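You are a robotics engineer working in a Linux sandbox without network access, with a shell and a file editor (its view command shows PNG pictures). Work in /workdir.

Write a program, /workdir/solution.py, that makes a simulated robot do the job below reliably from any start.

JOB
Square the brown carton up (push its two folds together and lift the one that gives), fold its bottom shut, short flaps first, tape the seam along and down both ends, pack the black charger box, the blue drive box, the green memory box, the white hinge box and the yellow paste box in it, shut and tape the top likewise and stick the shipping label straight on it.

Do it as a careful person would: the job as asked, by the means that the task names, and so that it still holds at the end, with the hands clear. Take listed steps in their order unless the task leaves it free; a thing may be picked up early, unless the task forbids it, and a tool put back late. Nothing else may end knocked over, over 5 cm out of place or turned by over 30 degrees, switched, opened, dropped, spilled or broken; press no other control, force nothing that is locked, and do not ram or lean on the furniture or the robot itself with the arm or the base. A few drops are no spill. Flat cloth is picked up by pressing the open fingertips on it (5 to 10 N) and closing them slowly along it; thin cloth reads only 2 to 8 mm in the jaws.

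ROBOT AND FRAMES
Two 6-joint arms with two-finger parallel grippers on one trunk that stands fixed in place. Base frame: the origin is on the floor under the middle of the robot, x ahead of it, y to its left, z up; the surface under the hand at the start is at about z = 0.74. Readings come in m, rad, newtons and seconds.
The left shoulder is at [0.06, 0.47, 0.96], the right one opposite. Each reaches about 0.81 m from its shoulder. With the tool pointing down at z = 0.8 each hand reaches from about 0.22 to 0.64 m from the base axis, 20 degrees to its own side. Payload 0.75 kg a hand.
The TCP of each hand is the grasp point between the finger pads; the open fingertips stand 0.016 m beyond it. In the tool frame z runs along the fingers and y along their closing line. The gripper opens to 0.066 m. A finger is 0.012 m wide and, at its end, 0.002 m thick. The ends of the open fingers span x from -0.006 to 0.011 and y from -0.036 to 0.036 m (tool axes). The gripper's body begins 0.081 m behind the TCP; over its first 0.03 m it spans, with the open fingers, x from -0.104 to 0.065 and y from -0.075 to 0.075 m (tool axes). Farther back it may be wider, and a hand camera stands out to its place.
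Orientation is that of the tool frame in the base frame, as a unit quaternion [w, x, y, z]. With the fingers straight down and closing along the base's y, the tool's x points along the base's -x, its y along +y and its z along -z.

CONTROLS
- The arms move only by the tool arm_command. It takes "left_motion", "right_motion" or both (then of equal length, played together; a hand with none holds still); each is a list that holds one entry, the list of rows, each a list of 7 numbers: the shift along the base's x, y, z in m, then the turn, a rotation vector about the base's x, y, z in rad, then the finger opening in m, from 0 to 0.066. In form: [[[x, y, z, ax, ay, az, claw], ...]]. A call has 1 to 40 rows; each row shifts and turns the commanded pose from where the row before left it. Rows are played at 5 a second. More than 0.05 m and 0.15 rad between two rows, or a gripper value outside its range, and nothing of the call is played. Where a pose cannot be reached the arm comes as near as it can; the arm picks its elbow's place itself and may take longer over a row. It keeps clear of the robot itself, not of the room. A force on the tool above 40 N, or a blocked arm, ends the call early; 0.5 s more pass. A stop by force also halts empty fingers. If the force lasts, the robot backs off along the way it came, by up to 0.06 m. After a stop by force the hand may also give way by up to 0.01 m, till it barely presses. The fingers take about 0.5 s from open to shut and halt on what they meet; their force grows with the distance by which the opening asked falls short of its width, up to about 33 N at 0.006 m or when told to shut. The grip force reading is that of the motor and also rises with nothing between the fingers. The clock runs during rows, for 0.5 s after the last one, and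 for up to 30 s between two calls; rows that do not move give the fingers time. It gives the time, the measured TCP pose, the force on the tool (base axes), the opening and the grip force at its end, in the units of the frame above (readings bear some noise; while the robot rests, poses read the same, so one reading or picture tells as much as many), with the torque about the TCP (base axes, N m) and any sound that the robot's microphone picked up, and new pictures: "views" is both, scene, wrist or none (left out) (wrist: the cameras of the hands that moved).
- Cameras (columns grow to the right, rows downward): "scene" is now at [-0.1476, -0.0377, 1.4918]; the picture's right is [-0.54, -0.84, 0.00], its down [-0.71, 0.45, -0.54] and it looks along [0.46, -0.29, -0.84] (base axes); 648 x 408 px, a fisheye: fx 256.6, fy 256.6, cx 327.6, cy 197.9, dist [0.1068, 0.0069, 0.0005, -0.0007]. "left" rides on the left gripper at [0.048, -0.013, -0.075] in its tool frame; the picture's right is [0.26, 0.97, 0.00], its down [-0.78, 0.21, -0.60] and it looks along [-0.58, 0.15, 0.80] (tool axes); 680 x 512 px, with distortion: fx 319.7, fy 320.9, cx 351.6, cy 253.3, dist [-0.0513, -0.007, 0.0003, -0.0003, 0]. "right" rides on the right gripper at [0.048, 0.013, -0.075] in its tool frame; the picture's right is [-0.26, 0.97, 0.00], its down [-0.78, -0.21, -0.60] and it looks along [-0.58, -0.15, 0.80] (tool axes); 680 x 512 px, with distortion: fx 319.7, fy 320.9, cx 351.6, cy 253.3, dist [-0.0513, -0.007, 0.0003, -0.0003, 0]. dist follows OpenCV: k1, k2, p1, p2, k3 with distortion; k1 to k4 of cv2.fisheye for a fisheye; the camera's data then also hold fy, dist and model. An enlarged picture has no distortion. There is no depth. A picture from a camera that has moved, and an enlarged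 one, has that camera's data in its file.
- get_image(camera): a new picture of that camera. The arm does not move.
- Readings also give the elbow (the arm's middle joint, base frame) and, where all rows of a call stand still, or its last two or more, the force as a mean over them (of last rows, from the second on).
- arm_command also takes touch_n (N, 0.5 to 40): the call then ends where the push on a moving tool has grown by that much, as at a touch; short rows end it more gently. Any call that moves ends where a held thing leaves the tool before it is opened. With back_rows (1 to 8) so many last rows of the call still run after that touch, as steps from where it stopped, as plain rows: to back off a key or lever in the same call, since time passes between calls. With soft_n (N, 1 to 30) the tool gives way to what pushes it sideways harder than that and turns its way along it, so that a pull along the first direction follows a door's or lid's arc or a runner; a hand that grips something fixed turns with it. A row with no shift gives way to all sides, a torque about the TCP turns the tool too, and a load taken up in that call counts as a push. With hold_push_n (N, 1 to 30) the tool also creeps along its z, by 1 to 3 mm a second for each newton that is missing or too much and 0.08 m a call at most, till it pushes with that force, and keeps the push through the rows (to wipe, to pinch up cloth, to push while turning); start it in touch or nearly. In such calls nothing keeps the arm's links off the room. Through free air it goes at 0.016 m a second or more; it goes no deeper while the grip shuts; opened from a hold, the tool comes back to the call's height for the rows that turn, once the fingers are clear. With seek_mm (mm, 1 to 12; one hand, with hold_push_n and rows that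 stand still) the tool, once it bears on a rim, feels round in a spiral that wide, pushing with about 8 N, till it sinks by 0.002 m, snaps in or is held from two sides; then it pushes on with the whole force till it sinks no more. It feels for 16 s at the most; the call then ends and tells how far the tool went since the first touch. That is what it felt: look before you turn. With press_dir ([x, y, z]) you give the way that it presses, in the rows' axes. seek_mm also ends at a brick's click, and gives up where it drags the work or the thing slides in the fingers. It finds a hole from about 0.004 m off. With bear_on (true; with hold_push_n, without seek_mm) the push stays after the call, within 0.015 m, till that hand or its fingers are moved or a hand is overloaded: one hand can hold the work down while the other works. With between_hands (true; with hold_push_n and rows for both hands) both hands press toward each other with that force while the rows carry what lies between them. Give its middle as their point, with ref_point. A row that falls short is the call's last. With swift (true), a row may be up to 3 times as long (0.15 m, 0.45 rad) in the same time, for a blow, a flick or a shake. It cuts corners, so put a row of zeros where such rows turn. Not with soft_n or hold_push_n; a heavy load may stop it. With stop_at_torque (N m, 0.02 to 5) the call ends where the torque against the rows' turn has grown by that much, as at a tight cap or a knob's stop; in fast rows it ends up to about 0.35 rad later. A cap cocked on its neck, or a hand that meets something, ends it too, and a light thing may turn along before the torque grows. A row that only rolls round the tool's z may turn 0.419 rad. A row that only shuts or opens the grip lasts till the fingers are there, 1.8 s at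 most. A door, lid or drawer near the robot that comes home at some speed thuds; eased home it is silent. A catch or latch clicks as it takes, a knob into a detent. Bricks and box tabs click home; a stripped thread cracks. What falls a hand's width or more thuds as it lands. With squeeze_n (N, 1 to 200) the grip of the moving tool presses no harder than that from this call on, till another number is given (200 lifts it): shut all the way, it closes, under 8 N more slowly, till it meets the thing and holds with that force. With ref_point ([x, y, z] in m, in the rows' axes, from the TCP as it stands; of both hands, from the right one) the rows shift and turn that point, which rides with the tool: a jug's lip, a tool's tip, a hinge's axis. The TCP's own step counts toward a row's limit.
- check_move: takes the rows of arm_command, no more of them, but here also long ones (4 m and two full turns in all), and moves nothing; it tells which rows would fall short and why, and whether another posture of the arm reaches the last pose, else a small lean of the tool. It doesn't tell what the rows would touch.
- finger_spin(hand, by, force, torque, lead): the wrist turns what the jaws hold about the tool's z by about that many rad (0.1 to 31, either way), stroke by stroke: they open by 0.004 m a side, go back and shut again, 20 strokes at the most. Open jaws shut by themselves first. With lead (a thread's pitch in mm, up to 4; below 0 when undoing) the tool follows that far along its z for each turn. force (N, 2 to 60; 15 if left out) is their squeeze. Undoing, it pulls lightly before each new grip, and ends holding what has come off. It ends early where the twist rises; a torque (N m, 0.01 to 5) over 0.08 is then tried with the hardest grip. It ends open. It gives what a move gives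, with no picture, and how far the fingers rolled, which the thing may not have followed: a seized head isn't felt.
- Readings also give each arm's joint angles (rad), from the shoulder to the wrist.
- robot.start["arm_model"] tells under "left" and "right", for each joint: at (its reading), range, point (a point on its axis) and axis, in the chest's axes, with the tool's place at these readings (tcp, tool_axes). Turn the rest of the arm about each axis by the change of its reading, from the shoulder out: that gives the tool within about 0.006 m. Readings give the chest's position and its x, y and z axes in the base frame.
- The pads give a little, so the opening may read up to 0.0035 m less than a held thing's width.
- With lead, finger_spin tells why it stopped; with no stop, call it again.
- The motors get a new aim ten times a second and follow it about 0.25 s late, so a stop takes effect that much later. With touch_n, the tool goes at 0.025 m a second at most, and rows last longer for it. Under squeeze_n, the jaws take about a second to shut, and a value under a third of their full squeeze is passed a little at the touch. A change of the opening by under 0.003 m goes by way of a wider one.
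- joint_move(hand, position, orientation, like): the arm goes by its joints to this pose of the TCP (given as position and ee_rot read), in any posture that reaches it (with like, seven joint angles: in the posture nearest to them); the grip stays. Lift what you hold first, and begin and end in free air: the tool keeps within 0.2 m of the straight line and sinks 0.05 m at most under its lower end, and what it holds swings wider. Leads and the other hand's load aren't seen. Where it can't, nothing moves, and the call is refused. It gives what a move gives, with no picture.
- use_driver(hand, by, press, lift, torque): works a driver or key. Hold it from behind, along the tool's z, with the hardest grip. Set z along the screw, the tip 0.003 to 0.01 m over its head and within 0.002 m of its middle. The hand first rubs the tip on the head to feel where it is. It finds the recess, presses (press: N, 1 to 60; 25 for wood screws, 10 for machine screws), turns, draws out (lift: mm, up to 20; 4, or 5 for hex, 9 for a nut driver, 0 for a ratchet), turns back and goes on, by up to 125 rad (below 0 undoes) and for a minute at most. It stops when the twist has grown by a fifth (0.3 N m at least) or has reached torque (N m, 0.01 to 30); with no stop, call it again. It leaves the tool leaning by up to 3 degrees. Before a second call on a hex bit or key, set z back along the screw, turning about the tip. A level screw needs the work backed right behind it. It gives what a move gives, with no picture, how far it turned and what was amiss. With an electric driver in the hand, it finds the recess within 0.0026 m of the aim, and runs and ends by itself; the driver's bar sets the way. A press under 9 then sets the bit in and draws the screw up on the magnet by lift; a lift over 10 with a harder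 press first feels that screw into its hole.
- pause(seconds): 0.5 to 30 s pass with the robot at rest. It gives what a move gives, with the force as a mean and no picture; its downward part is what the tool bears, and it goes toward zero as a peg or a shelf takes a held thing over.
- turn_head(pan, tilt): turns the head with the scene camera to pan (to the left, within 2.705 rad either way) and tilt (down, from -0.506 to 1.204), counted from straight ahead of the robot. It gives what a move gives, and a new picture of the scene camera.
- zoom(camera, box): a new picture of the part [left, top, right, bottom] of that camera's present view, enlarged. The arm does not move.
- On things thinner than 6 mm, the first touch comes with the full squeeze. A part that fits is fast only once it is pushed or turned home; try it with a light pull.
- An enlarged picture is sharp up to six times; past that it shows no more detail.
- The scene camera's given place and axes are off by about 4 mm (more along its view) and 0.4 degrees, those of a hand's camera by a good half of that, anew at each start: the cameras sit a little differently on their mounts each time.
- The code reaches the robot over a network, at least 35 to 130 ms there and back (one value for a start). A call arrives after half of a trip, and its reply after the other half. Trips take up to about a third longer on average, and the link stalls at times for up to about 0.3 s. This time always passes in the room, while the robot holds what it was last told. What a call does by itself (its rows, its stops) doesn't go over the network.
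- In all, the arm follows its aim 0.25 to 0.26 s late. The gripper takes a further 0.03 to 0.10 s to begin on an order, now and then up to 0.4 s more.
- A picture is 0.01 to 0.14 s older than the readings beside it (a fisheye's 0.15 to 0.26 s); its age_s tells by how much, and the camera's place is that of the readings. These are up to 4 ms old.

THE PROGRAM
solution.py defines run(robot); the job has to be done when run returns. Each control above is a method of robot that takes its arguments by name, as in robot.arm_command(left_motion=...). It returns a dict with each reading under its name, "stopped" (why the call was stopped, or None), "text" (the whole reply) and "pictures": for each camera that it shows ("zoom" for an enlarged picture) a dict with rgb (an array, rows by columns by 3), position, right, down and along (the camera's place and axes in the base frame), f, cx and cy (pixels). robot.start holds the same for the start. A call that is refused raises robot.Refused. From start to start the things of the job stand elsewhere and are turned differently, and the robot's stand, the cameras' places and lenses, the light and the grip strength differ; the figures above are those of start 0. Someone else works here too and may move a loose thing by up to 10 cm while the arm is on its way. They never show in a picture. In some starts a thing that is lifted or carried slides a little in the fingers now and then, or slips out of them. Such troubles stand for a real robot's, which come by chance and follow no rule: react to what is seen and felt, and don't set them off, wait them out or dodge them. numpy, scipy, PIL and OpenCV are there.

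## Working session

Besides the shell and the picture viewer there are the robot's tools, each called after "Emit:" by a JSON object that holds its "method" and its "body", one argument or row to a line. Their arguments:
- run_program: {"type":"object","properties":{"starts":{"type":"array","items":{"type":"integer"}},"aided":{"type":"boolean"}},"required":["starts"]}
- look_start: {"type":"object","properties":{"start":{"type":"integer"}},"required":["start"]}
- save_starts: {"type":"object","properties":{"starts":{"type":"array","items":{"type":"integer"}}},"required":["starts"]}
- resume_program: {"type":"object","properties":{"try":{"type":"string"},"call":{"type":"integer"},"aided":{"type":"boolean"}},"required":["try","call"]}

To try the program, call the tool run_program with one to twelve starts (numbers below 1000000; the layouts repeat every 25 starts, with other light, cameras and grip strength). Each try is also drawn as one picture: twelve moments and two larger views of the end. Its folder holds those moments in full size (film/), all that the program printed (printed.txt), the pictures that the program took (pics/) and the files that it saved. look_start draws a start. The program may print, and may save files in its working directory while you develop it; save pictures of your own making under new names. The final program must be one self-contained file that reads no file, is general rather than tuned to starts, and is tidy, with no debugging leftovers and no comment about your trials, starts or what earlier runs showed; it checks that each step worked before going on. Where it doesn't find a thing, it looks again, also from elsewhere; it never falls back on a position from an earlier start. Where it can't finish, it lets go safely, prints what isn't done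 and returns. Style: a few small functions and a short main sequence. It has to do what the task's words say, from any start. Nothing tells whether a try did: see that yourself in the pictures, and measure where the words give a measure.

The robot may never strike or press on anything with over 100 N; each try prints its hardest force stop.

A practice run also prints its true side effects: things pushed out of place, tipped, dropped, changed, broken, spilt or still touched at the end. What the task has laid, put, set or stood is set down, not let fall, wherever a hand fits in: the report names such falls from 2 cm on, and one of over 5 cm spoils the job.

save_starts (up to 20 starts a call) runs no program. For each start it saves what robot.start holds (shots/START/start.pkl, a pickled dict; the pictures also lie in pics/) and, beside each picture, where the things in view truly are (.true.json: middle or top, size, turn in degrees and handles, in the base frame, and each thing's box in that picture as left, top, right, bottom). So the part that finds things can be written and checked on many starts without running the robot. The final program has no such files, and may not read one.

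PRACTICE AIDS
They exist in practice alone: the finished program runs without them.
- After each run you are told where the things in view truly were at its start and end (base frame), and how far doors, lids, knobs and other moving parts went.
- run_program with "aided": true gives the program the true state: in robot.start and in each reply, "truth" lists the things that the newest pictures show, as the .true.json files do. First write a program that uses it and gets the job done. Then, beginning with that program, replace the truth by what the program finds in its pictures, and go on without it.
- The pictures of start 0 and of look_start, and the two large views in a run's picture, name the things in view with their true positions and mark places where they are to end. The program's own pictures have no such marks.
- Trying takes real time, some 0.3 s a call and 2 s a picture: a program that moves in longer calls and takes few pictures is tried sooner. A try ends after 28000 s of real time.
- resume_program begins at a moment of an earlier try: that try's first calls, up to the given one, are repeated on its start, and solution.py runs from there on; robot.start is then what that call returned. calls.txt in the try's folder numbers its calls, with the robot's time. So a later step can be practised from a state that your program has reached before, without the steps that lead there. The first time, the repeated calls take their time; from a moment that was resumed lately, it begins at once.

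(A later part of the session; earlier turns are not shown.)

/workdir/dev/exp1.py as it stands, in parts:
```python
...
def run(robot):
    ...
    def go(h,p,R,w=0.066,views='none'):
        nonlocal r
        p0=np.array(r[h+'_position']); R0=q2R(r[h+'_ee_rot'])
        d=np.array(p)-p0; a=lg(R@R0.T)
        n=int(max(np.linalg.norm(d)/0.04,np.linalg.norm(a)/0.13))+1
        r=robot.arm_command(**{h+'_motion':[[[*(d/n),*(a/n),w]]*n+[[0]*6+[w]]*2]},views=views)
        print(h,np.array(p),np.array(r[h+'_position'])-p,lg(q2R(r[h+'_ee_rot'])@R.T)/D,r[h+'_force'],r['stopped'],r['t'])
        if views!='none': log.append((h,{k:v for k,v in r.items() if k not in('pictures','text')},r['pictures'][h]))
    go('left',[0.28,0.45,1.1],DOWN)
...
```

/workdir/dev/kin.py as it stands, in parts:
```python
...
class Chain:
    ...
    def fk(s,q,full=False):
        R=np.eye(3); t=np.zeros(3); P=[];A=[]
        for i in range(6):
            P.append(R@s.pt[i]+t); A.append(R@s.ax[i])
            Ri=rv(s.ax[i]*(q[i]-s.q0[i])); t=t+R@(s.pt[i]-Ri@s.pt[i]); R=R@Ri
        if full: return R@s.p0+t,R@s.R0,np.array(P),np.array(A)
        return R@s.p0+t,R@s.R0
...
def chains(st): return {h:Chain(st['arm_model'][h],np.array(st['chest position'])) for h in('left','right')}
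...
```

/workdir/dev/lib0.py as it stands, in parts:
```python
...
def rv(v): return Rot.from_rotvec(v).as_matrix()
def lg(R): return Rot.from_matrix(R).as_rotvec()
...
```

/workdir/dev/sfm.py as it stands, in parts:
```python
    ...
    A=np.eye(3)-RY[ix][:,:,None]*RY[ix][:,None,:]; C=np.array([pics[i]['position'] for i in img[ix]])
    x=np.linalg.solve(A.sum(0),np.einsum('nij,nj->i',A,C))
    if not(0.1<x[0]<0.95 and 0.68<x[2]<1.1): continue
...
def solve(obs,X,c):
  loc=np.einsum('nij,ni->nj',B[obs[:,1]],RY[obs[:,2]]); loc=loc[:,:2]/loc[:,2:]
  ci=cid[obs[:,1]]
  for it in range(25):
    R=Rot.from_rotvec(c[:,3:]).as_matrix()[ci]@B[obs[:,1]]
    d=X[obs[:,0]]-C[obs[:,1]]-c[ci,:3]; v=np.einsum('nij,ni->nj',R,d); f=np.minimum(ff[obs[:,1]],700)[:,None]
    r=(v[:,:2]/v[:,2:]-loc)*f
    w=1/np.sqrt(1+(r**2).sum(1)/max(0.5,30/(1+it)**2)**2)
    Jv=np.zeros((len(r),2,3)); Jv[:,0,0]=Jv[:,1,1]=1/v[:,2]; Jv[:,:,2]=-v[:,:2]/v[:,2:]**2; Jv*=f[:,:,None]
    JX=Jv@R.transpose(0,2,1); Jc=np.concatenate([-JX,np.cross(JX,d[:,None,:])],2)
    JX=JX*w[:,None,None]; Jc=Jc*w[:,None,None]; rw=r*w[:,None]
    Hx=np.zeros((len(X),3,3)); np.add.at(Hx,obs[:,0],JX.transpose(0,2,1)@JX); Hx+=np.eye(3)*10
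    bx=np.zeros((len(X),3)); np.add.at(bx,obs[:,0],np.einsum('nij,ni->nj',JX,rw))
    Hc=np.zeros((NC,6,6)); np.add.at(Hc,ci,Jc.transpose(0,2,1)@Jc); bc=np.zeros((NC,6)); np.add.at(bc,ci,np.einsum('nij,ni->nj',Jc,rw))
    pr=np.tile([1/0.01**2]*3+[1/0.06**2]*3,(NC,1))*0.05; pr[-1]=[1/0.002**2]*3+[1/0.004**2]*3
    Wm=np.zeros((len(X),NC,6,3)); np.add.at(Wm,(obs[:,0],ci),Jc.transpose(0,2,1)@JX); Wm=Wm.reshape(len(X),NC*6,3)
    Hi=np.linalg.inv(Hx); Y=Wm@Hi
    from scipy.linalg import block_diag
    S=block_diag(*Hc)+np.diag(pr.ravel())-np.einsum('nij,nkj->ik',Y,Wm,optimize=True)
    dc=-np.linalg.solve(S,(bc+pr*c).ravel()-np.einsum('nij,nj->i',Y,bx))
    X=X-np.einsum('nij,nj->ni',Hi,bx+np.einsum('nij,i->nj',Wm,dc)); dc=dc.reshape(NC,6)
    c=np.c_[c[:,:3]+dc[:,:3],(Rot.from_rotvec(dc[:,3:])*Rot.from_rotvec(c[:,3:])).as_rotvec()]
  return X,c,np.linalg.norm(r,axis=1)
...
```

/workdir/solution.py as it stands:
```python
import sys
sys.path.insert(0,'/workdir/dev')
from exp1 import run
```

```bash
cd /workdir/dev; cat > fiterr.py <<'EOF'
from kin import *
import sys
from scipy.optimize import least_squares
run=sys.argv[1]
st,log=pickle.load(open(f'../runs/{run}/log.pkl','rb'))
out=pickle.load(open(f'../runs/{run}/sfm.pkl','rb'))[0]
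ch=chains(st)['right']
def grav(q):
    p,R,P,A=ch.fk(q,True)
    ms=[(0.8,(P[1]+P[2])/2,2),(0.6,(P[2]+P[4])/2,3),(0.2,(P[4]+P[5])/2,5),(0.7,p+R@[0,0,-0.09],6)]
    t=np.zeros(6)
    for m,c,n in ms:
        t[:n]+=np.einsum('ij,ij->i',A[:n],np.cross(c-P[:n],[0,0,-9.81*m]))
    return t
G=np.array([grav(o[2]) for o in out])
dQ=np.sign(np.diff([o[2] for o in out],axis=0,prepend=[out[0][2]]))
print(np.array([o[3]-ch.fk(o[2])[0] for o in out]).std(0))
def fit(use):
    sizes=dict(off=6,bt=3,br=3,ct=3,cr=3,comp=6,back=6,dirn=6,scale=1,gain=6,sn=6,cs=6)
    def un(x):
        d={k:np.zeros(n) for k,n in sizes.items()}; i=0
        for k in use: d[k]=x[i:i+sizes[k]]; i+=sizes[k]
        return d
    def res(x):
        d=un(x); o=[]
        for (h,n,q,tcp,T,dp,dr,_,_),g,s in zip(out,G,dQ):
            p0,R0=ch.fk(q)
            p,R=ch.fk(q+d['off']+d['comp']*g+d['back']*np.tanh(g/0.05)+d['dirn']*s+d['gain']*q+d['sn']*np.sin(q)+d['cs']*np.cos(q))
            p=p+R@d['ct']; R=R@rv(d['cr'])
            p=ch.pt[1]+rv(d['br'])@(p-ch.pt[1])*(1+d['scale'])+d['bt']; R=rv(d['br'])@R
            o.append(np.r_[(p-p0-dp)*1000,lg(R@R0.T@rv(-dr))/D*5])
        return np.r_[np.ravel(o),x*2]
    r=least_squares(res,np.zeros(sum(sizes[k] for k in use)))
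    e=r.fun[:6*len(out)].reshape(-1,6)
    print(use,'rms mm',np.round(np.sqrt((e[:,:3]**2).mean(0)),2),'deg',np.round(np.sqrt((e[:,3:]**2).mean(0))/5,2))
    print('   ',{k:np.round(v*(1000 if k in('bt','ct','scale') else 1/D),2).tolist() for k,v in un(r.x).items() if k in use})
fit(['off'])
fit(['off','bt'])
fit(['off','bt','br','ct','cr','scale'])
fit(['off','bt','br','ct','cr','scale','comp'])
fit(['off','bt','br','ct','cr','scale','comp','back'])
fit(['off','bt','br','ct','cr','scale','comp','dirn'])
fit(['off','bt','br','ct','cr','scale','comp','gain'])
fit(['off','bt','br','ct','cr','scale','comp','back','dirn','gain'])
EOF
python3 fiterr.py 005_start18; python3 fiterr.py 005_start43 | tail -10
```

```text
[0.0002 0.0002 0.0003]
['off'] rms mm [1.58 1.72 3.04] deg [0.34 0.12 0.23]
    {'off': [-0.98, -0.1, -0.14, 3.68, -0.86, 1.89]}
['off', 'bt'] rms mm [1.09 1.61 2.37] deg [0.2  0.18 0.14]
    {'off': [-0.91, -1.01, 0.27, 3.7, -0.49, 1.99], 'bt': [3.72, 1.81, -5.23]}
['off', 'bt', 'br', 'ct', 'cr', 'scale'] rms mm [0.29 0.39 0.98] deg [0.15 0.09 0.06]
    {'off': [-0.55, -0.49, -0.08, 3.26, -0.44, 0.85], 'bt': [-0.82, 3.28, -3.86], 'br': [0.66, 0.36, -0.56], 'ct': [-3.0, 1.0, 1.13], 'cr': [0.05, -0.1, 0.85], 'scale': [-3.33]}
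['off', 'bt', 'br', 'ct', 'cr', 'scale', 'comp'] rms mm [0.26 0.44 0.88] deg [0.14 0.09 0.04]
    {'off': [-0.56, -0.49, 0.28, 3.27, -0.4, 0.84], 'bt': [-1.13, 3.14, -4.22], 'br': [0.51, 0.53, -0.56], 'ct': [-2.85, 0.92, 0.7], 'cr': [0.05, -0.11, 0.84], 'comp': [0.0, -0.02, -0.14, -0.32, 0.06, -0.47], 'scale': [-3.19]}
['off', 'bt', 'br', 'ct', 'cr', 'scale', 'comp', 'back'] rms mm [0.25 0.43 0.85] deg [0.14 0.09 0.04]
    {'off': [-0.56, -0.26, 0.15, 3.26, -0.38, 0.84], 'bt': [-1.11, 3.1, -4.31], 'br': [0.5, 0.55, -0.56], 'ct': [-2.84, 0.93, 0.67], 'cr': [0.05, -0.11, 0.84], 'comp': [0.0, -0.02, -0.15, -0.5, 0.2, -0.49], 'back': [-0.0, -0.26, 0.15, 0.07, -0.05, -9.85], 'scale': [-3.19]}
['off', 'bt', 'br', 'ct', 'cr', 'scale', 'comp', 'dirn'] rms mm [0.24 0.4  0.84] deg [0.13 0.09 0.05]
    {'off': [-0.56, -0.42, 0.26, 3.26, -0.41, 0.84], 'bt': [-1.17, 3.16, -4.21], 'br': [0.54, 0.51, -0.56], 'ct': [-2.81, 0.93, 0.7], 'cr': [0.05, -0.11, 0.84], 'comp': [-0.0, -0.03, -0.13, -0.31, 0.16, -0.43], 'dirn': [-0.01, 0.02, -0.01, 0.0, 0.05, 0.03], 'scale': [-3.04]}
['off', 'bt', 'br', 'ct', 'cr', 'scale', 'comp', 'gain'] rms mm [0.37 0.38 0.5 ] deg [0.07 0.06 0.05]
    {'off': [-0.55, -1.95, 1.48, 3.34, -0.45, 0.84], 'bt': [-0.22, 3.32, -4.96], 'br': [0.56, 0.33, -0.55], 'ct': [-2.8, 0.82, 0.1], 'cr': [0.04, -0.1, 0.84], 'comp': [0.0, 0.3, -0.41, -0.17, 0.22, -0.29], 'scale': [-2.9], 'gain': [0.01, -1.54, -0.05, -0.01, 0.03, 0.06]}
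['off', 'bt', 'br', 'ct', 'cr', 'scale', 'comp', 'back', 'dirn', 'gain'] rms mm [0.35 0.36 0.47] deg [0.07 0.07 0.05]
    {'off': [-0.55, -0.95, 0.68, 3.33, -0.43, 0.84], 'bt': [-0.29, 3.33, -4.95], 'br': [0.56, 0.34, -0.55], 'ct': [-2.79, 0.82, 0.1], 'cr': [0.04, -0.1, 0.84], 'comp': [-0.0, 0.29, -0.4, -0.24, 0.25, -0.27], 'back': [0.0, -0.95, 0.68, 0.02, -0.01, -5.37], 'dirn': [-0.0, 0.0, -0.02, 0.01, 0.02, 0.0], 'scale': [-2.93], 'gain': [0.01, -1.48, -0.02, -0.01, 0.01, 0.05]}
['off', 'bt', 'br', 'ct', 'cr', 'scale', 'comp'] rms mm [0.28 0.38 0.79] deg [0.06 0.08 0.09]
    {'off': [-0.52, -0.31, 0.17, 3.35, -0.55, 0.89], 'bt': [-2.37, -1.65, -2.31], 'br': [0.28, 0.32, -0.52], 'ct': [-2.21, 0.83, 0.09], 'cr': [0.12, -0.17, 0.89], 'comp': [0.0, -0.01, -0.07, -0.13, 0.06, 3.8], 'scale': [-0.29]}
['off', 'bt', 'br', 'ct', 'cr', 'scale', 'comp', 'back'] rms mm [0.29 0.38 0.76] deg [0.07 0.07 0.09]
    {'off': [-0.52, -0.17, 0.13, 3.35, -0.56, 0.89], 'bt': [-2.34, -1.69, -2.21], 'br': [0.25, 0.38, -0.52], 'ct': [-2.18, 0.85, -0.04], 'cr': [0.13, -0.18, 0.89], 'comp': [0.0, -0.01, -0.09, -0.29, 0.14, 0.5], 'back': [0.0, -0.17, 0.13, 0.03, -0.04, 9.93], 'scale': [-0.32]}
['off', 'bt', 'br', 'ct', 'cr', 'scale', 'comp', 'dirn'] rms mm [0.27 0.35 0.74] deg [0.06 0.08 0.09]
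    {'off': [-0.52, -0.23, 0.11, 3.34, -0.56, 0.88], 'bt': [-2.53, -1.71, -2.28], 'br': [0.3, 0.32, -0.52], 'ct': [-2.15, 0.84, 0.09], 'cr': [0.13, -0.16, 0.88], 'comp': [-0.0, -0.02, -0.05, -0.17, 0.15, 3.37], 'dirn': [-0.02, 0.02, -0.0, -0.02, 0.04, 0.01], 'scale': [-0.09]}
['off', 'bt', 'br', 'ct', 'cr', 'scale', 'comp', 'gain'] rms mm [0.34 0.32 0.49] deg [0.05 0.06 0.09]
    {'off': [-0.51, -1.4, 1.61, 3.41, -0.42, 0.9], 'bt': [-1.85, -1.65, -3.38], 'br': [0.28, 0.2, -0.51], 'ct': [-2.22, 0.74, -0.73], 'cr': [0.1, -0.17, 0.9], 'comp': [-0.0, 0.21, -0.31, -0.02, 0.09, 2.59], 'scale': [1.42], 'gain': [-0.0, -1.19, -0.22, 0.01, -0.12, 0.01]}
['off', 'bt', 'br', 'ct', 'cr', 'scale', 'comp', 'back', 'dirn', 'gain'] rms mm [0.32 0.31 0.47] deg [0.05 0.06 0.08]
    {'off': [-0.52, -0.63, 0.78, 3.39, -0.41, 0.89], 'bt': [-1.85, -1.55, -3.01], 'br': [0.27, 0.25, -0.52], 'ct': [-2.18, 0.78, -0.65], 'cr': [0.11, -0.17, 0.89], 'comp': [0.0, 0.18, -0.31, -0.05, 0.1, 0.5], 'back': [0.0, -0.63, 0.78, 0.01, -0.0, 9.96], 'dirn': [-0.02, 0.02, -0.0, -0.01, 0.02, 0.01], 'scale': [1.01], 'gain': [0.03, -1.06, -0.19, 0.07, -0.16, 0.03]}
```

```bash
cd /workdir
mkdir -p src; cat > src/10_geometry.py <<'EOF'
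import itertools

import cv2
import numpy as np
from scipy import ndimage, optimize, sparse
from scipy.spatial.transform import Rotation

cv2.setNumThreads(1)

DEG = np.pi / 180
X, Y, Z = np.eye(3)
TABLE = 0.74
OPEN = 0.066
TIP = 0.016
HANDS = ("left", "right")


class Failed(Exception):
    """A step could not be done."""


# ---------------------------------------------------------------- geometry

def unit(v):
    v = np.asarray(v, float)
    return v / np.linalg.norm(v, axis=-1, keepdims=True)


def turn(vector):
    """Rotation matrix of a rotation vector."""
    return cv2.Rodrigues(np.asarray(vector, float))[0]


def turn_vector(matrix):
    return Rotation.from_matrix(matrix).as_rotvec()


def pose(position=(0, 0, 0), rotation=np.eye(3)):
    result = np.eye(4)
    result[:3, :3], result[:3, 3] = rotation, position
    return result


def inverse(frame):
    return pose(-frame[:3, :3].T @ frame[:3, 3], frame[:3, :3].T)


def place(frame, points):
    """Points given in a frame, in that frame's parent."""
    return np.asarray(points, float) @ frame[:3, :3].T + frame[:3, 3]


def shifted(frame, shift):
    return pose(frame[:3, 3] + shift, frame[:3, :3])


def turned(frame, vector, about):
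    rotation = turn(vector)
    return pose(about + rotation @ (frame[:3, 3] - about), rotation @ frame[:3, :3])


def gap(a, b):
    """Shift and turn that lead from pose a to pose b."""
    return np.r_[b[:3, 3] - a[:3, 3], turn_vector(b[:3, :3] @ a[:3, :3].T)]


def nudged(frame, step):
    return pose(frame[:3, 3] + step[:3], turn(step[3:]) @ frame[:3, :3])


def aim(along, closing):
    """Tool axes with the fingers along one direction, closing as nearly as can be along another."""
    z = unit(along)
    x = unit(np.cross(closing, z))
    return np.c_[x, np.cross(z, x), z]


def heading(angle):
    return np.array([np.cos(angle), np.sin(angle), 0.0])


def bearing(v):
    return np.arctan2(v[1], v[0])


def wrap(angle, period=2 * np.pi):
    return (angle + period / 2) % period - period / 2


class View:
    """A picture with its lens and its camera's pose."""

    def __init__(self, picture):
        self.rgb = np.ascontiguousarray(picture["rgb"])
        self.model = picture.get("model")
        self.dist = np.array(picture["dist"], float) if self.model else np.zeros(5)
        self.focal = np.array([picture["f"], picture.get("fy", picture["f"])], float)
        self.centre = np.array([picture["cx"], picture["cy"]], float)
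        axes = Rotation.from_matrix(np.c_[picture["right"], picture["down"], picture["along"]])
        self.told = pose(picture["position"], axes.as_matrix())
        self.pose = self.told

    @property
    def eye(self):
        return self.pose[:3, 3]

    def pixels(self, points):
        local = place(inverse(self.pose), points)
        flat = local[..., :2] / np.maximum(local[..., 2:], 1e-3)
        r2, k = (flat ** 2).sum(-1, keepdims=True) + 1e-12, self.dist
        if self.model == "fisheye":
            a = np.arctan(np.sqrt(r2))
            flat = flat * a * (1 + k[0] * a ** 2 + k[1] * a ** 4 + k[2] * a ** 6 + k[3] * a ** 8) / np.sqrt(r2)
        else:
            r2 = np.minimum(r2, 3.0)
            flat = flat * (1 + k[0] * r2 + k[1] * r2 ** 2)
        return flat * self.focal + self.centre

    def slopes(self, pixels):
        """Undistorted picture coordinates at unit depth."""
        flat = ((np.asarray(pixels, float) - self.centre) / self.focal).reshape(-1, 1, 2)
        undo = cv2.fisheye.undistortPoints if self.model == "fisheye" else cv2.undistortPoints
        return undo(flat, np.eye(3), self.dist).reshape(np.shape(pixels))

    def rays(self, pixels):
        flat = self.slopes(pixels)
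        return unit(np.concatenate([flat, np.ones_like(flat[..., :1])], -1) @ self.pose[:3, :3].T)

    def at_height(self, pixels, height):
        rays = self.rays(pixels)
        return self.eye + rays * (height - self.eye[2]) / rays[..., 2:]

    def shows(self, points, margin=2):
        pixels = self.pixels(points)
        inside = (pixels > margin) & (pixels < np.array(self.rgb.shape[1::-1]) - 1 - margin)
        return inside.all(-1) & (place(inverse(self.pose), points)[..., 2] > 0.02)

    def sample(self, points, image=None):
        """The picture's values at a two-dimensional array of points."""
        pixels = self.pixels(points).astype(np.float32)
        return cv2.remap(self.rgb if image is None else image, pixels, None, cv2.INTER_LINEAR)
EOF
cat > src/20_robot.py <<'EOF'


# ---------------------------------------------------------------- arms and cameras

JOINTS = [0, 1, 3, 4, 5, 6]
LINK_MASSES = (0.8, 0.6, 0.9)
# Spread of an arm's errors: joint offsets, sag of shoulder and elbow, then the camera's seat.
ARM_ERRORS = np.r_[np.array([1.5, 1.5, 1.5, 3, 3, 3, 0.2, 0.2, 1.0]) * DEG, [0.0025] * 3, [0.25 * DEG] * 3]
HEAD_ERRORS = np.r_[0.003, 0.003, 0.005, [0.35 * DEG] * 3]


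class Arm:
    """One arm's kinematics, its calibration and what it was last told."""

    def __init__(self, name, start):
        model, chest = start["arm_model"][name], np.array(start["chest position"])
        self.name = name
        self.side = 1 if name == "left" else -1
        self.home = np.array(model["at"])[JOINTS]
        self.limits = np.array(model["range"])[JOINTS]
        self.points = np.array(model["point"])[JOINTS] + chest
        self.axes = unit(np.array(model["axis"])[JOINTS])
        self.shoulder = self.points[1]
        self.tool = pose(model["tcp"] + chest, Rotation.from_matrix(np.transpose(model["tool_axes"])).as_matrix())
        self.errors = np.zeros(len(ARM_ERRORS))
        self.read(start)
        self.command, self.opening = self.reading, OPEN
        self.goal = self.pose

    def read(self, reply):
        w, x, y, z = reply[self.name + "_ee_rot"]
        self.reading = pose(reply[self.name + "_position"], Rotation.from_quat([x, y, z, w]).as_matrix())
        self.joints = np.array(reply[self.name + "_joint angles"])[JOINTS]
        self.width = reply[self.name + "_width"]
        self.force = np.array(reply[self.name + "_force"])

    def chain(self, joints):
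        """Tool pose, and each joint's point and axis, at these angles."""
        frame, points, axes = np.eye(4), [], []
        for point, axis, angle in zip(self.points, self.axes, joints - self.home):
            points.append(place(frame, point))
            axes.append(frame[:3, :3] @ axis)
            rotation = turn(axis * angle)
            frame = frame @ pose(point - rotation @ point, rotation)
        return frame @ self.tool, np.array(points), np.array(axes)

    def solve(self, target, joints):
        """Joint angles for a tool pose, found from the given ones, and how far they miss it."""
        for _ in range(40):
            tool, points, axes = self.chain(joints)
            miss = gap(tool, target) * [1, 1, 1, 0.2, 0.2, 0.2]
            if np.linalg.norm(miss) < 1e-4:
                break
            slope = np.vstack([np.cross(axes, tool[:3, 3] - points).T, 0.2 * axes.T])
            step = np.linalg.solve(slope.T @ slope + 1e-4 * np.eye(6), slope.T @ miss)
            joints = np.clip(joints + step / max(1, np.abs(step).max() / 0.4), *self.limits.T)
        return joints, np.linalg.norm(miss)

    def twist(self, joints, errors):
        """How far each joint truly stands from its reading."""
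        tool, points, axes = self.chain(joints)
        centres = [points[1:3].mean(0), points[[2, 4]].mean(0), place(tool, -0.1 * Z)]
        weight = [sum(-9.81 * m * axes[j] @ np.cross(c - points[j], Z)
                      for m, c in zip(LINK_MASSES[j - 1:], centres[j - 1:])) for j in (1, 2)]
        return errors[:6] + [0, errors[6] * (weight[0] - 6) + errors[8] * joints[1], errors[7] * (weight[1] - 3), 0, 0, 0]

    def true_pose(self, reading, joints, errors):
        return self.chain(joints + self.twist(joints, errors))[0] @ inverse(self.chain(joints)[0]) @ reading

    @property
    def pose(self):
        return self.true_pose(self.reading, self.joints, self.errors)

    def camera_pose(self, view, reading, joints, errors):
        seat = pose(errors[9:12], turn(errors[12:]))
        return self.true_pose(reading, joints, errors) @ inverse(reading) @ view.told @ seat

    def command_for(self, target, joints):
        """The pose to command so that the tool truly comes to the target, and the joint readings there."""
        twist = self.twist(joints, self.errors)
        actual, _ = self.solve(target, joints + twist)
        joints = actual - twist
        return self.chain(joints)[0] @ inverse(self.chain(actual)[0]) @ target, joints


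class Rig:
    """The robot, moved and read in true coordinates."""

    def __init__(self, robot):
        self.robot = robot
        self.left, self.right = (Arm(name, robot.start) for name in HANDS)
        self.arms = (self.left, self.right)
        self.head_errors = np.zeros(6)
        self.reply = robot.start

    def call(self, control, **arguments):
        self.reply = getattr(self.robot, control)(**arguments)
        if "left_position" in self.reply:
            for arm in self.arms:
                arm.read(self.reply)
        return self.reply

    def move(self, paths, speed=0.2, spin=0.6, rest=1, **options):
        """Play {arm: [pose or (pose, opening), ...]} together; tell why it stopped early, if it did."""
        tracks = {arm: [(arm.goal, arm.opening)] for arm in paths}
        for stage in zip(*paths.values()):
            ends = {arm: end if isinstance(end, tuple) else (end, tracks[arm][-1][1]) for arm, end in zip(paths, stage)}
            gaps = {arm: gap(tracks[arm][-1][0], ends[arm][0]) for arm in paths}
            count = max(max(np.linalg.norm(g[:3]) / speed, np.linalg.norm(g[3:]) / spin) for g in gaps.values())
            count = max(1, int(np.ceil(5 * count - 0.05)))
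            for arm, track in tracks.items():
                begin, opening = track[-1]
                track += [(nudged(begin, gaps[arm] * s), opening + (ends[arm][1] - opening) * s)
                          for s in np.arange(1, count + 1) / count]
        rows = {arm: self.rows(arm, track[1:] + track[-1:] * rest) for arm, track in tracks.items()}
        total = len(next(iter(rows.values())))
        for part in np.array_split(np.arange(total), -(-total // 40)):
            motions = {arm.name + "_motion": [rows[arm][part].tolist()] for arm in paths}
            if self.call("arm_command", **motions, **options)["stopped"]:
                self.accept(*paths)
                return self.reply["stopped"]
        if {"hold_push_n", "soft_n"} & set(options):
            self.accept(*paths)
        return None

    @staticmethod
    def rows(arm, track):
        rows, joints = [], arm.joints
        for goal, opening in track:
            command, joints = arm.command_for(goal, joints)
            step = gap(arm.command, command)
            step /= max(1, np.linalg.norm(step[:3]) / 0.049, np.linalg.norm(step[3:]) / 0.148)
            arm.command, arm.goal, arm.opening = nudged(arm.command, step), goal, opening
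            rows.append(np.r_[step, np.clip(opening, 0, OPEN)])
        return np.array(rows)

    @staticmethod
    def accept(*arms):
        """Take the pose that has been reached as the commanded one."""
        for arm in arms:
            arm.command, arm.goal = arm.reading, arm.pose

    def grip(self, arm, opening, **options):
        return self.move({arm: [(arm.goal, opening)]}, rest=2, **options)

    def look(self, arm):
        """A picture of a hand's camera, at its true pose."""
        view = View(self.call("get_image", camera=arm.name)["pictures"][arm.name])
        view.arm, view.reading, view.joints = arm, arm.reading, arm.joints
        view.pose = arm.camera_pose(view, arm.reading, arm.joints, arm.errors)
        return view

    def turn_head(self, pan, tilt):
        self.overview = View(self.call("turn_head", pan=pan, tilt=tilt)["pictures"]["scene"])
        return self.overview

    def survey(self, points):
        """An enlarged picture of the head's camera that holds these points, at its true pose."""
        pixels = self.overview.pixels(points).reshape(-1, 2)
        middle, half = (pixels.max(0) + pixels.min(0)) / 2, np.ptp(pixels, axis=0).max() / 2
        size = np.array(self.overview.rgb.shape[1::-1])
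        box = np.r_[np.maximum(middle - half, 0), np.minimum(middle + half, size)]
        view = View(self.call("zoom", camera="scene", box=[int(v) for v in box])["pictures"]["zoom"])
        view.arm = None
        view.pose = view.told @ pose(self.head_errors[:3], turn(self.head_errors[3:]))
        return view


def block(centre, half):
    """Corners of a box."""
    return np.array(list(itertools.product((-1, 1), repeat=3))) * half + centre
EOF
cat > dev/build.py <<'EOF'
#!/usr/bin/env python3
"""build.py [exp.py] : concatenates src (+ harness + experiment) into solution.py"""
import sys,glob
s=''.join(open(f).read() for f in sorted(glob.glob('/workdir/src/*.py')))
open('/workdir/dev/core.py','w').write(s)
if len(sys.argv)>1:
    s+='\n\n'+open('/workdir/dev/harness.py').read()+'\n\n'+open(sys.argv[1]).read()
compile(s,'solution.py','exec')
open('/workdir/solution.py','w').write(s)
EOF
chmod +x dev/build.py; dev/build.py
cd dev; cat > pickposes.py <<'EOF'
from core import *
import pickle
np.set_printoptions(precision=2,suppress=True,linewidth=150)
st=pickle.load(open('../shots/18/start.pkl','rb'))
rng=np.random.default_rng(1)
arm=Arm('right',st); v=View(st['pictures']['right']); mount=inverse(arm.reading)@v.told
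# candidate postures: tool-frame design, right arm (mirrored for the left)
C=[]
while len(C)<400:
    tgt=np.array([rng.uniform(0.55,0.72),rng.uniform(-0.25,0.15),0.78])
    p=np.array([rng.uniform(0.27,0.5),rng.uniform(-0.42,-0.13),rng.uniform(0.92,1.08)])
    R=turn(rng.normal(size=3)*[0.5,0.4,0.8])@np.diag([-1.,1,-1])
    if unit(tgt-p-R@[0.048,0.013,-0.075])@(R@unit([-0.45,-0.12,0.88]))<0.97 or R[2,2]>-0.3: continue
    q,e=arm.solve(pose(p,R),np.array([0.5,0,1.7,0,1.3,0.3]))
    if e>2e-4 or q[4]<0.45 or q[2]<0.6 or abs(q[3])>1.3: continue
    C.append((q,p,R,tgt))
pts=np.c_[rng.uniform(0.45,0.8,40),rng.uniform(-0.35,0.3,40),rng.uniform(0.76,0.9,40)]
def info(q):
    T=arm.chain(q)[0]; v.told=T@mount; J=[]
    def px(e,P): v.pose=arm.camera_pose(v,T,q,e); return v.pixels(P).ravel()
    b=px(np.zeros(15),pts); vis=np.repeat(v.shows(pts)&(np.abs(b.reshape(-1,2)[:,0]-350)<200),2)
    for k in range(15): J.append((px(np.eye(15)[k]*ARM_ERRORS[k]*0.01,pts)-b)*100)
    for k in range(3):
        d=(px(np.zeros(15),pts+np.eye(3)[k]*1e-4)-b)*1e4*0.05
        for i in range(40): z=np.zeros(80); z[2*i:2*i+2]=d[2*i:2*i+2]; J.append(z)
    J=np.array(J).T[vis]/1.5; return J.T@J
I=[info(c[0]) for c in C]
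W=[arm.solve(pose(p,turn(r)@np.diag([-1.,1,-1])),arm.home)[0] for p,r in [([.4,-.2,.8],[0,0,0]),([.4,-.1,.85],[1,0,0]),([.3,-.3,.85],[0,-1,0]),([.6,-.2,.78],[0,-.6,.5]),([.4,-.5,.78],[0,0,1.5]),([.45,-.2,.85],[-.6,0,0])]]
G=np.vstack([np.array([gap(arm.chain(q)[0],arm.true_pose(arm.chain(q)[0],q,np.eye(15)[k]*ARM_ERRORS[k]*0.01))*100*[1e3,1e3,1e3,100,100,100] for k in range(15)]).T for q in W])
def cost(S):
    cov=np.linalg.inv(sum(I[i] for i in S)+np.eye(135))[:15,:15]; return np.sqrt(np.trace(G@cov@G.T)/len(W))
S=list(range(7))
for rep in range(2):
    for k in range(7): S[k]=min(range(400),key=lambda i:cost(S[:k]+[i]+S[k+1:]))
    print(cost(S))
Q=np.array([C[i][0] for i in S]); q0=np.array([0.3,-0.1,1.8,0,1.4,0.3])
best=min(itertools.permutations(range(7)),key=lambda o:np.abs(np.diff(np.vstack([q0,Q[list(o)],q0]),axis=0)).max(1).sum())
for k in best: print(np.round(Q[k],2).tolist(),C[S[k]][1],C[S[k]][3])
al=Arm('left',st); print(al.chain(Q[0])[0],arm.chain(Q[0])[0])
EOF
OMP_NUM_THREADS=1 python3 pickposes.py; python3 -c "
import json,glob
print({t['foot_top_z'][0] for f in glob.glob('/workdir/shots/*/pics/*scene.true.json') for t in json.load(open(f))['things'] if 'box' in t['name']})
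print({(t['name'],tuple(t['size'])) for f in glob.glob('/workdir/shots/*/pics/*.true.json') for t in json.load(open(f))['things'] if 'size' in t and any(k in t['name'] for k in ('box','carton','label','gun'))})"
```

```text
4.551809818532711
4.5488033153645855
[0.94, -0.2, 1.97, -0.29, 0.85, 0.66] [ 0.33 -0.18  1.04] [ 0.62 -0.1   0.78]
[0.89, -0.19, 2.48, -1.22, 0.74, 0.26] [ 0.35 -0.31  0.94] [ 0.61 -0.23  0.78]
[1.12, 0.06, 1.59, -0.66, 1.46, -0.99] [ 0.34 -0.18  1.07] [ 0.56 -0.05  0.78]
[0.84, 0.74, 0.89, -0.47, 1.73, 0.22] [ 0.46 -0.15  0.95] [ 0.68 -0.24  0.78]
[-0.51, -0.54, 2.31, 0.84, 1.6, -0.82] [ 0.27 -0.42  1.06] [0.7  0.06 0.78]
[-0.28, -0.03, 2.29, 0.99, 1.17, -1.14] [ 0.37 -0.4   0.94] [0.69 0.09 0.78]
[0.53, -0.06, 2.32, 1.15, 0.49, -0.34] [ 0.35 -0.2   0.93] [ 0.59 -0.06  0.78]
[[-0.05  0.66  0.75  0.35]
 [ 1.   -0.01  0.08  0.31]
 [ 0.06  0.75 -0.66  0.94]
 [ 0.    0.    0.    1.  ]] [[-0.05 -0.66  0.75  0.35]
 [-1.   -0.01 -0.08 -0.31]
 [ 0.06 -0.75 -0.66  0.94]
 [ 0.    0.    0.    1.  ]]
{0.74}
{('black charger box', (0.1, 0.055, 0.036)), ('shipping label', (0.091, 0.12, 0.0)), ('label feeder', (0.12, 0.118, 0.075)), ('brown carton inside', (0.228, 0.168)), ('red tape gun', (0.307, 0.125, 0.058)), ('brown carton', (0.24, 0.101, 0.004)), ('yellow paste box', (0.11, 0.032, 0.022)), ('white hinge box', (0.085, 0.05, 0.028)), ('blue drive box', (0.105, 0.052, 0.022)), ('green memory box', (0.095, 0.042, 0.019))}
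```

```bash
cd /workdir; cat > src/30_calibrate.py <<'EOF'


# ---------------------------------------------------------------- calibration

PARKED = np.array([-0.1, -0.35, 1.75, 0.0, 1.55, -0.1])
LOOKOUTS = np.array([[0.94, -0.2, 1.97, -0.29, 0.85, 0.66], [0.89, -0.19, 2.4, -1.22, 0.74, 0.26],
                     [1.12, 0.06, 1.59, -0.66, 1.46, -0.99], [0.84, 0.7, 0.89, -0.47, 1.7, 0.22],
                     [0.9, 0.3, 1.4, 0.1, 1.0, 1.4], [0.53, -0.06, 2.3, 1.15, 0.55, -0.34],
                     [-0.25, -0.06, 2.25, 0.99, 1.17, -1.14], [-0.45, -0.54, 2.31, 0.84, 1.6, -0.82]])


def joint_path(arm, joints, steps=8):
    """Poses that lead the arm straight through its joint space to these angles."""
    return [arm.true_pose(arm.chain(q)[0], q, arm.errors) for q in np.linspace(arm.joints, joints, steps + 1)[1:]]


def park(rig, *arms):
    rig.move({arm: joint_path(arm, PARKED) for arm in arms}, speed=0.24, spin=0.7)


def find_tracks(views):
    """Marks seen in several pictures: rows of (mark, picture), their slopes, and the marks' rough places."""
    sift, found = cv2.SIFT_create(nfeatures=900, contrastThreshold=0.02), []
    for view in views:
        grey = cv2.cvtColor(view.rgb, cv2.COLOR_RGB2GRAY)
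        keys, codes = sift.detectAndCompute(grey, None)
        pixels = np.array([key.pt for key in keys]) - 0.25
        found.append((view.slopes(pixels), view.rays(pixels), np.sqrt(codes / codes.sum(1, keepdims=True))))
    first = np.cumsum([0] + [len(f[0]) for f in found])
    links = []
    for i, j in itertools.combinations(range(len(views)), 2):
        if not (views[i].arm or views[j].arm):
            continue
        distance = 2 - 2 * found[i][2] @ found[j][2].T
        nearest = np.partition(distance, 1, axis=1)
        a = np.flatnonzero(nearest[:, 0] < 0.55 * nearest[:, 1])
        b = distance[a].argmin(1)
        normal = unit(np.cross(found[i][1][a], views[j].eye - views[i].eye))
        likely = np.abs((normal * found[j][1][b]).sum(1)) < 0.2
        likely &= np.linalg.norm(found[i][0][a] - found[j][0][b], axis=1) > 0.01
        a, b = a[likely], b[likely]
        if len(a) >= 12:
            _, good = cv2.findEssentialMat(found[i][0][a], found[j][0][b], np.eye(3), cv2.RANSAC, 0.99, 0.003, 300)
            if good is not None and good.sum() >= 10:
                links += list(np.c_[a + first[i], b + first[j]][good.ravel() > 0])
    graph = sparse.coo_matrix((np.ones(len(links)), np.transpose(links)), shape=(first[-1],) * 2)
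    groups = sparse.csgraph.connected_components(graph, directed=False)[1]
    owner = np.repeat(np.arange(len(views)), np.diff(first))
    slopes, rays = (np.vstack([f[k] for f in found]) for k in (0, 1))
    eyes = np.array([view.eye for view in views])
    rows, marks = [], []
    for group in np.flatnonzero(np.bincount(groups) >= 3):
        keys = np.flatnonzero(groups == group)
        across = np.eye(3) - rays[keys, :, None] * rays[keys, None, :]
        mark = np.linalg.lstsq(across.sum(0), np.einsum("nij,nj->i", across, eyes[owner[keys]]), rcond=None)[0]
        if len(set(owner[keys])) == len(keys) and 0.15 < mark[0] < 1 and 0.65 < mark[2] < 1.1:
            rows += [(len(marks), owner[key], key) for key in keys]
            marks.append(mark)
    rows = np.array(rows)
    return rows[:, :2], slopes[rows[:, 2]], np.array(marks)


def camera_poses(rig, views, errors):
    left, right, head = np.split(errors, [len(ARM_ERRORS), 2 * len(ARM_ERRORS)])
    return np.array([v.arm.camera_pose(v, v.reading, v.joints, left if v.arm is rig.left else right) if v.arm
                     else v.told @ pose(head[:3], turn(head[3:])) for v in views])


def adjust_bundle(rig, views):
    """The errors of both arms and the head that make all pictures agree, and the share of marks that fit."""
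    rows, slopes, marks = find_tracks(views)
    mark, owner = rows.T
    spread = np.r_[ARM_ERRORS, ARM_ERRORS, HEAD_ERRORS]
    focal = np.array([min(view.focal[0], 600) for view in views])[owner, None]
    errors = np.zeros(len(spread))
    for count, tolerance in enumerate(np.r_[np.geomspace(30, 0.6, 10), [0.6] * 4]):
        cameras = camera_poses(rig, views, errors * spread)
        if count % 5 == 0:
            pull = np.array([[gap(a, b) / 0.01 for a, b in zip(cameras, camera_poses(rig, views, (errors + step) * spread))]
                             for step in 0.01 * np.eye(len(spread))]).transpose(1, 2, 0)
        offset, axes = marks[mark] - cameras[owner, :3, 3], cameras[owner, :3, :3]
        local = np.einsum("nij,ni->nj", axes, offset)
        miss = (local[:, :2] / local[:, 2:] - slopes) * focal
        weight = 1 / np.sqrt(1 + (miss ** 2).sum(1, keepdims=True) / tolerance ** 2)
        lens = np.concatenate([np.tile(np.eye(2), (len(mark), 1, 1)), -(local[:, :2] / local[:, 2:])[:, :, None]], 2)
        by_mark = lens @ axes.transpose(0, 2, 1) * (weight * focal / local[:, 2:])[:, :, None]
        by_error = np.concatenate([-by_mark, np.cross(by_mark, offset[:, None])], 2) @ pull[owner]
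        both = np.concatenate([by_mark, by_error, (miss * weight)[:, :, None]], 2)
        sums = np.zeros((len(marks), 3, both.shape[2]))
        np.add.at(sums, mark, by_mark.transpose(0, 2, 1) @ both)
        solved = np.linalg.solve(sums[:, :, :3] + 10 * np.eye(3), sums[:, :, 3:])
        flat = both[:, :, 3:].reshape(2 * len(mark), -1)
        system = flat.T @ flat - np.einsum("nij,nik->jk", sums[:, :, 3:], solved)
        step = -np.linalg.solve(system[:-1, :-1] + np.eye(len(spread)), system[:-1, -1] + errors)
        errors += step
        marks -= solved[:, :, -1] + solved[:, :, :-1] @ step
    fits = np.linalg.norm(miss, axis=1) < 1.5
    note("bundle", len(marks), np.bincount(owner[fits], minlength=len(views)), np.median(np.linalg.norm(miss, axis=1)), errors,
         np.sqrt(np.diag(np.linalg.inv(system[:-1, :-1] + np.eye(len(spread))))))
    return errors * spread, fits.mean()


def calibrate(rig):
    """Learn how far the arms and the head truly stand from their readings."""
    rig.move({arm: [shifted(arm.goal, max(0, 1.0 - arm.goal[2, 3]) * Z)] for arm in rig.arms})
    views = []
    for left, right in zip(LOOKOUTS[::-1], LOOKOUTS):
        rig.move({rig.left: joint_path(rig.left, left), rig.right: joint_path(rig.right, right)},
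                 speed=0.24, spin=0.7, rest=3)
        views += [rig.look(arm) for arm in rig.arms]
    park(rig, *rig.arms)
    rig.turn_head(-0.1, 0.85)
    views += [rig.survey(block([x, y, 0.8], [0.1, 0.15, 0.06])) for x, y in
              ((0.7, -0.25), (0.7, 0.05), (0.65, 0.4), (0.45, 0.3), (0.48, 0.05))]
    keep("calibration", views)
    errors, share = adjust_bundle(rig, views)
    if share < 0.6:
        raise Failed("the cameras' pictures do not agree")
    rig.left.errors, rig.right.errors, rig.head_errors = np.split(errors, [len(ARM_ERRORS), 2 * len(ARM_ERRORS)])
    for arm in rig.arms:
        arm.goal = arm.true_pose(arm.command, arm.joints, arm.errors)
EOF
cat > dev/harness.py <<'EOF'
# ======== development harness ========
import pickle, os, sys, time, traceback
np.set_printoptions(precision=3, suppress=True, linewidth=200)
_LOG = None
_RIG = None
def note(*a):
    global _LOG
    if _LOG is None: _LOG = open('log.txt', 'a')
    print('[%s]' % (getattr(_RIG, 'calls', '-')), *[round(x, 4) if isinstance(x, float) else x for x in a], file=_LOG, flush=True)
def keep(name, what):
    pickle.dump(freeze(what), open('%03d_%s.pkl' % (getattr(_RIG, 'calls', 0), name), 'wb'))
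def freeze(o):
    import io
    class P(pickle.Pickler):
        def reducer_override(self, x):
            if isinstance(x, type) and x.__module__ == Rig.__module__: return (eval, ('__import__("builtins")._CLS[%r]' % x.__name__,))
            return NotImplemented
    b = io.BytesIO(); P(b).dump(o); return b.getvalue()
def thaw(path):
    import builtins
    builtins._CLS = globals()
    return pickle.loads(pickle.load(open(path, 'rb')))
_call = Rig.call
def _traced(self, control, **k):
    global _RIG
    _RIG = self
    r = _call(self, control, **k)
    self.calls = getattr(self, 'calls', 0) + 1
    if control in ('arm_command', 'pause', 'joint_move'):
        s = ''
        for a in self.arms:
            if control != 'arm_command' or a.name + '_motion' in k:
                g = gap(a.goal, a.pose)
                s += ' %s p%s e%s r%.1f F%s w%.1f q%s' % (a.name[0].upper(), np.round(a.pose[:3, 3], 3), np.round(g[:3] * 1000).astype(int), np.linalg.norm(g[3:]) / DEG, np.round(a.force).astype(int), a.width * 1000, np.round(a.joints, 1))
        note('t%.0f' % r['t'], s, {x: y for x, y in k.items() if 'motion' not in x} or '', r['stopped'] or '', *[l for l in r['text'].split('\n') if 'sound' in l or 'heard' in l or 'short' in l or 'reach' in l])
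    if r.get('truth'): self.truth = {**getattr(self, 'truth', {}), **{t['name']: t for t in r['truth']}}; self.fresh = {t['name']: t for t in r['truth']}
    return r
Rig.call = _traced
def checkpoint(rig, name=''):
    robot, reply = rig.robot, rig.reply
    rig.robot = rig.reply = None
    pickle.dump(freeze(rig), open('ck_%d.pkl' % rig.calls, 'wb'))
    rig.robot, rig.reply = robot, reply
    note('CHECKPOINT', name, rig.calls)
    if name: print('ck', name, rig.calls)
def restore(robot, run=None, call=None):
    """state of the earlier try whose readings match the resumed start"""
    global _RIG
    import glob
    rig = thaw('/workdir/runs/%s/ck_%d.pkl' % (run, call))
    rig.robot, rig.reply = robot, robot.start
    _RIG = rig
    return rig
def angles(rig):
    return {k[13:]: t['now'] for k, t in getattr(rig, 'fresh', {}).items() if 'now' in t}
def snap(rig, name, points=None, arm=None):
    v = rig.look(arm) if arm else rig.survey(points)
    cv2.imwrite('s%03d_%s.png' % (rig.calls, name), v.rgb[:, :, ::-1])
    c = getattr(rig, 'fresh', {}).get('brown carton')
    note('snap', name, c and (c['centre'], c['yaw'], c['tilt'], c['size']), angles(rig))
    keep(name, v)
    return v
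EOF
cat > dev/e.py <<'EOF'
def run(robot):
    rig=Rig(robot)
    t=time.process_time()
    calibrate(rig)
    note(time.process_time()-t)
    snap(rig,'all',block([0.45,-0.1,0.76],[0.2,0.4,0.02]))
    checkpoint(rig,'calibrated')
EOF
dev/build.py dev/e.py
```

```text
(no output)
```

Emit:
{"method": "run_program", "body": {
  "starts": [18,0],
  "aided": true
}}

```text
start 18: the program ran to its end; ended at 49 s after 33 calls; force stops 0; side effects: none; picture: runs/006_start18/film.png
truly, at the start (base frame, m): brown carton middle [0.41, -0.075, 0.742], turned -90.0 degrees; black charger box middle [0.317, 0.228, 0.758], turned 56.0 degrees; brown carton inside top [0.365, -0.075, 0.833], turned -90.0 degrees; blue drive box middle [0.609, 0.061, 0.751], turned 55.0 degrees; green memory box middle [0.463, 0.089, 0.749], turned -170.0 degrees; white hinge box middle [0.632, -0.127, 0.754], turned -78.0 degrees; yellow paste box middle [0.609, -0.278, 0.751], turned 135.0 degrees; shipping label middle [0.508, 0.2, 0.815], turned -90.0 degrees; brown carton back bottom flap middle [0.314, -0.255, 0.752], turned to 0.0 degrees (shut 90.0, open 0.0); brown carton back wall middle [0.41, -0.255, 0.752], turned to 178.0 degrees (shut 90.0, open 0.0); brown carton back top flap middle [0.506, -0.255, 0.752], turned to 0.0 degrees (shut 90.0, open 0.0); brown carton front bottom flap middle [0.314, -0.075, 0.742], turned to 0.0 degrees (shut 90.0, open 0.0); brown carton left bottom flap middle [0.318, -0.045, 0.749], turned to 0.0 degrees (shut 90.0, open 0.0); brown carton left wall middle [0.41, -0.045, 0.749], turned to 2.0 degrees (shut 90.0, open 0.0); label feeder middle [0.531, 0.2, 0.777], turned -90.0 degrees; brown carton front top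 flap middle [0.506, -0.075, 0.742], turned to 0.0 degrees (shut 90.0, open 0.0)
truly, at the end (base frame, m): brown carton middle [0.41, -0.075, 0.742], turned -90.0 degrees; black charger box middle [0.317, 0.228, 0.758], turned 56.0 degrees; brown carton inside top [0.365, -0.075, 0.833], turned -90.0 degrees; blue drive box middle [0.609, 0.061, 0.751], turned 55.0 degrees; green memory box middle [0.463, 0.089, 0.749], turned -170.0 degrees; white hinge box middle [0.632, -0.127, 0.754], turned -78.0 degrees; yellow paste box middle [0.609, -0.278, 0.751], turned 135.0 degrees; shipping label middle [0.508, 0.2, 0.815], turned -90.0 degrees; red tape gun middle [0.404, -0.516, 0.769], turned 10.0 degrees; lithium cell middle [0.345, 0.427, 0.755], turned -90.0 degrees; lithium cell middle [0.383, 0.427, 0.755], turned -90.0 degrees; lithium cell middle [0.421, 0.427, 0.755], turned 90.0 degrees; lithium cell middle [0.459, 0.427, 0.755], turned 90.0 degrees; lithium cell middle [0.345, 0.343, 0.755], turned 90.0 degrees; lithium cell middle [0.383, 0.343, 0.755], turned -90.0 degrees; cell cradle middle [0.42, 0.385, 0.744], turned -90.0 degrees
truly, parts that move: brown carton back bottom flap turns from 90 (shut) to 0 (open) degrees: 0 at the start, 0 to 0 on the way, 0 at the end; brown carton back wall turns from 90 (shut) to 0 (open) degrees: 178 at the start, 178 to 178 on the way, 178 at the end; brown carton back top flap turns from 90 (shut) to 0 (open) degrees: 0 at the start, 0 to 0 on the way, 0 at the end; brown carton front bottom flap turns from 90 (shut) to 0 (open) degrees: 0 at the start, 0 to 0 on the way, 0 at the end; brown carton left bottom flap turns from 90 (shut) to 0 (open) degrees: 0 at the start, 0 to 0 on the way, 0 at the end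; brown carton left wall turns from 90 (shut) to 0 (open) degrees: 2 at the start, 2 to 2 on the way, 2 at the end; brown carton front top flap turns from 90 (shut) to 0 (open) degrees: 0 at the start, 0 to 0 on the way, 0 at the end; brown carton left top flap turns from 90 (shut) to 0 (open) degrees: 0 at the start, 0 to 0 on the way, 0 at the end
ck calibrated 33

start 0: the program ran to its end; ended at 51 s after 33 calls; force stops 0; side effects: none; picture: runs/006_start0/film.png
truly, at the start (base frame, m): brown carton middle [0.421, -0.201, 0.742], turned -77.0 degrees; black charger box middle [0.345, 0.061, 0.758], turned -62.0 degrees; brown carton inside top [0.377, -0.211, 0.833], turned -77.0 degrees; blue drive box middle [0.441, 0.104, 0.751], turned -88.0 degrees; green memory box middle [0.604, -0.156, 0.749], turned -75.0 degrees; white hinge box middle [0.648, -0.276, 0.754], turned -93.0 degrees; yellow paste box middle [0.691, -0.394, 0.751], turned 58.0 degrees; shipping label middle [0.535, 0.064, 0.815], turned -105.0 degrees; brown carton back bottom flap middle [0.366, -0.398, 0.752], turned to 0.0 degrees (shut 90.0, open 0.0); brown carton back wall middle [0.46, -0.377, 0.752], turned to 178.0 degrees (shut 90.0, open 0.0); label feeder middle [0.557, 0.058, 0.777], turned -105.0 degrees; brown carton left wall middle [0.414, -0.172, 0.749], turned to 2.0 degrees (shut 90.0, open 0.0); brown carton left bottom flap middle [0.324, -0.192, 0.749], turned to 0.0 degrees (shut 90.0, open 0.0); brown carton front bottom flap middle [0.327, -0.222, 0.742], turned to 0.0 degrees (shut 90.0, open 0.0); brown carton left top flap middle [0.504, -0.152, 0.749], turned to 0.0 degrees (shut 90.0, open 0.0); lithium cell middle [0.396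, 0.243, 0.755], turned 90.0 degrees
truly, at the end (base frame, m): brown carton middle [0.421, -0.201, 0.742], turned -77.0 degrees; black charger box middle [0.345, 0.061, 0.758], turned -62.0 degrees; brown carton inside top [0.377, -0.211, 0.833], turned -77.0 degrees; blue drive box middle [0.441, 0.104, 0.751], turned -88.0 degrees; green memory box middle [0.604, -0.156, 0.749], turned -75.0 degrees; white hinge box middle [0.648, -0.276, 0.754], turned -93.0 degrees; yellow paste box middle [0.691, -0.394, 0.751], turned 58.0 degrees; shipping label middle [0.535, 0.064, 0.815], turned -105.0 degrees; brown carton back bottom flap middle [0.366, -0.398, 0.752], turned to 0.0 degrees (shut 90.0, open 0.0); grey pack shell middle [0.368, 0.54, 0.746], turned -90.0 degrees; brown carton back wall middle [0.46, -0.377, 0.752], turned to 178.0 degrees (shut 90.0, open 0.0); red tape gun middle [0.509, -0.593, 0.769], turned 17.0 degrees; lithium cell middle [0.396, 0.327, 0.755], turned -90.0 degrees; lithium cell middle [0.434, 0.327, 0.755], turned -90.0 degrees; lithium cell middle [0.472, 0.327, 0.755], turned 90.0 degrees; lithium cell middle [0.51, 0.327, 0.755], turned 90.0 degrees
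truly, parts that move: brown carton back bottom flap turns from 90 (shut) to 0 (open) degrees: 0 at the start, 0 to 0 on the way, 0 at the end; brown carton back wall turns from 90 (shut) to 0 (open) degrees: 178 at the start, 178 to 178 on the way, 178 at the end; brown carton left wall turns from 90 (shut) to 0 (open) degrees: 2 at the start, 2 to 2 on the way, 2 at the end; brown carton left bottom flap turns from 90 (shut) to 0 (open) degrees: 0 at the start, 0 to 0 on the way, 0 at the end; brown carton front bottom flap turns from 90 (shut) to 0 (open) degrees: 0 at the start, 0 to 0 on the way, 0 at the end; brown carton left top flap turns from 90 (shut) to 0 (open) degrees: 0 at the start, 0 to 0 on the way, 0 at the end; brown carton back top flap turns from 90 (shut) to 0 (open) degrees: 0 at the start, 0 to 0 on the way, 0 at the end; brown carton front top flap turns from 90 (shut) to 0 (open) degrees: 0 at the start, 0 to 0 on the way, 0 at the end
ck calibrated 33
```

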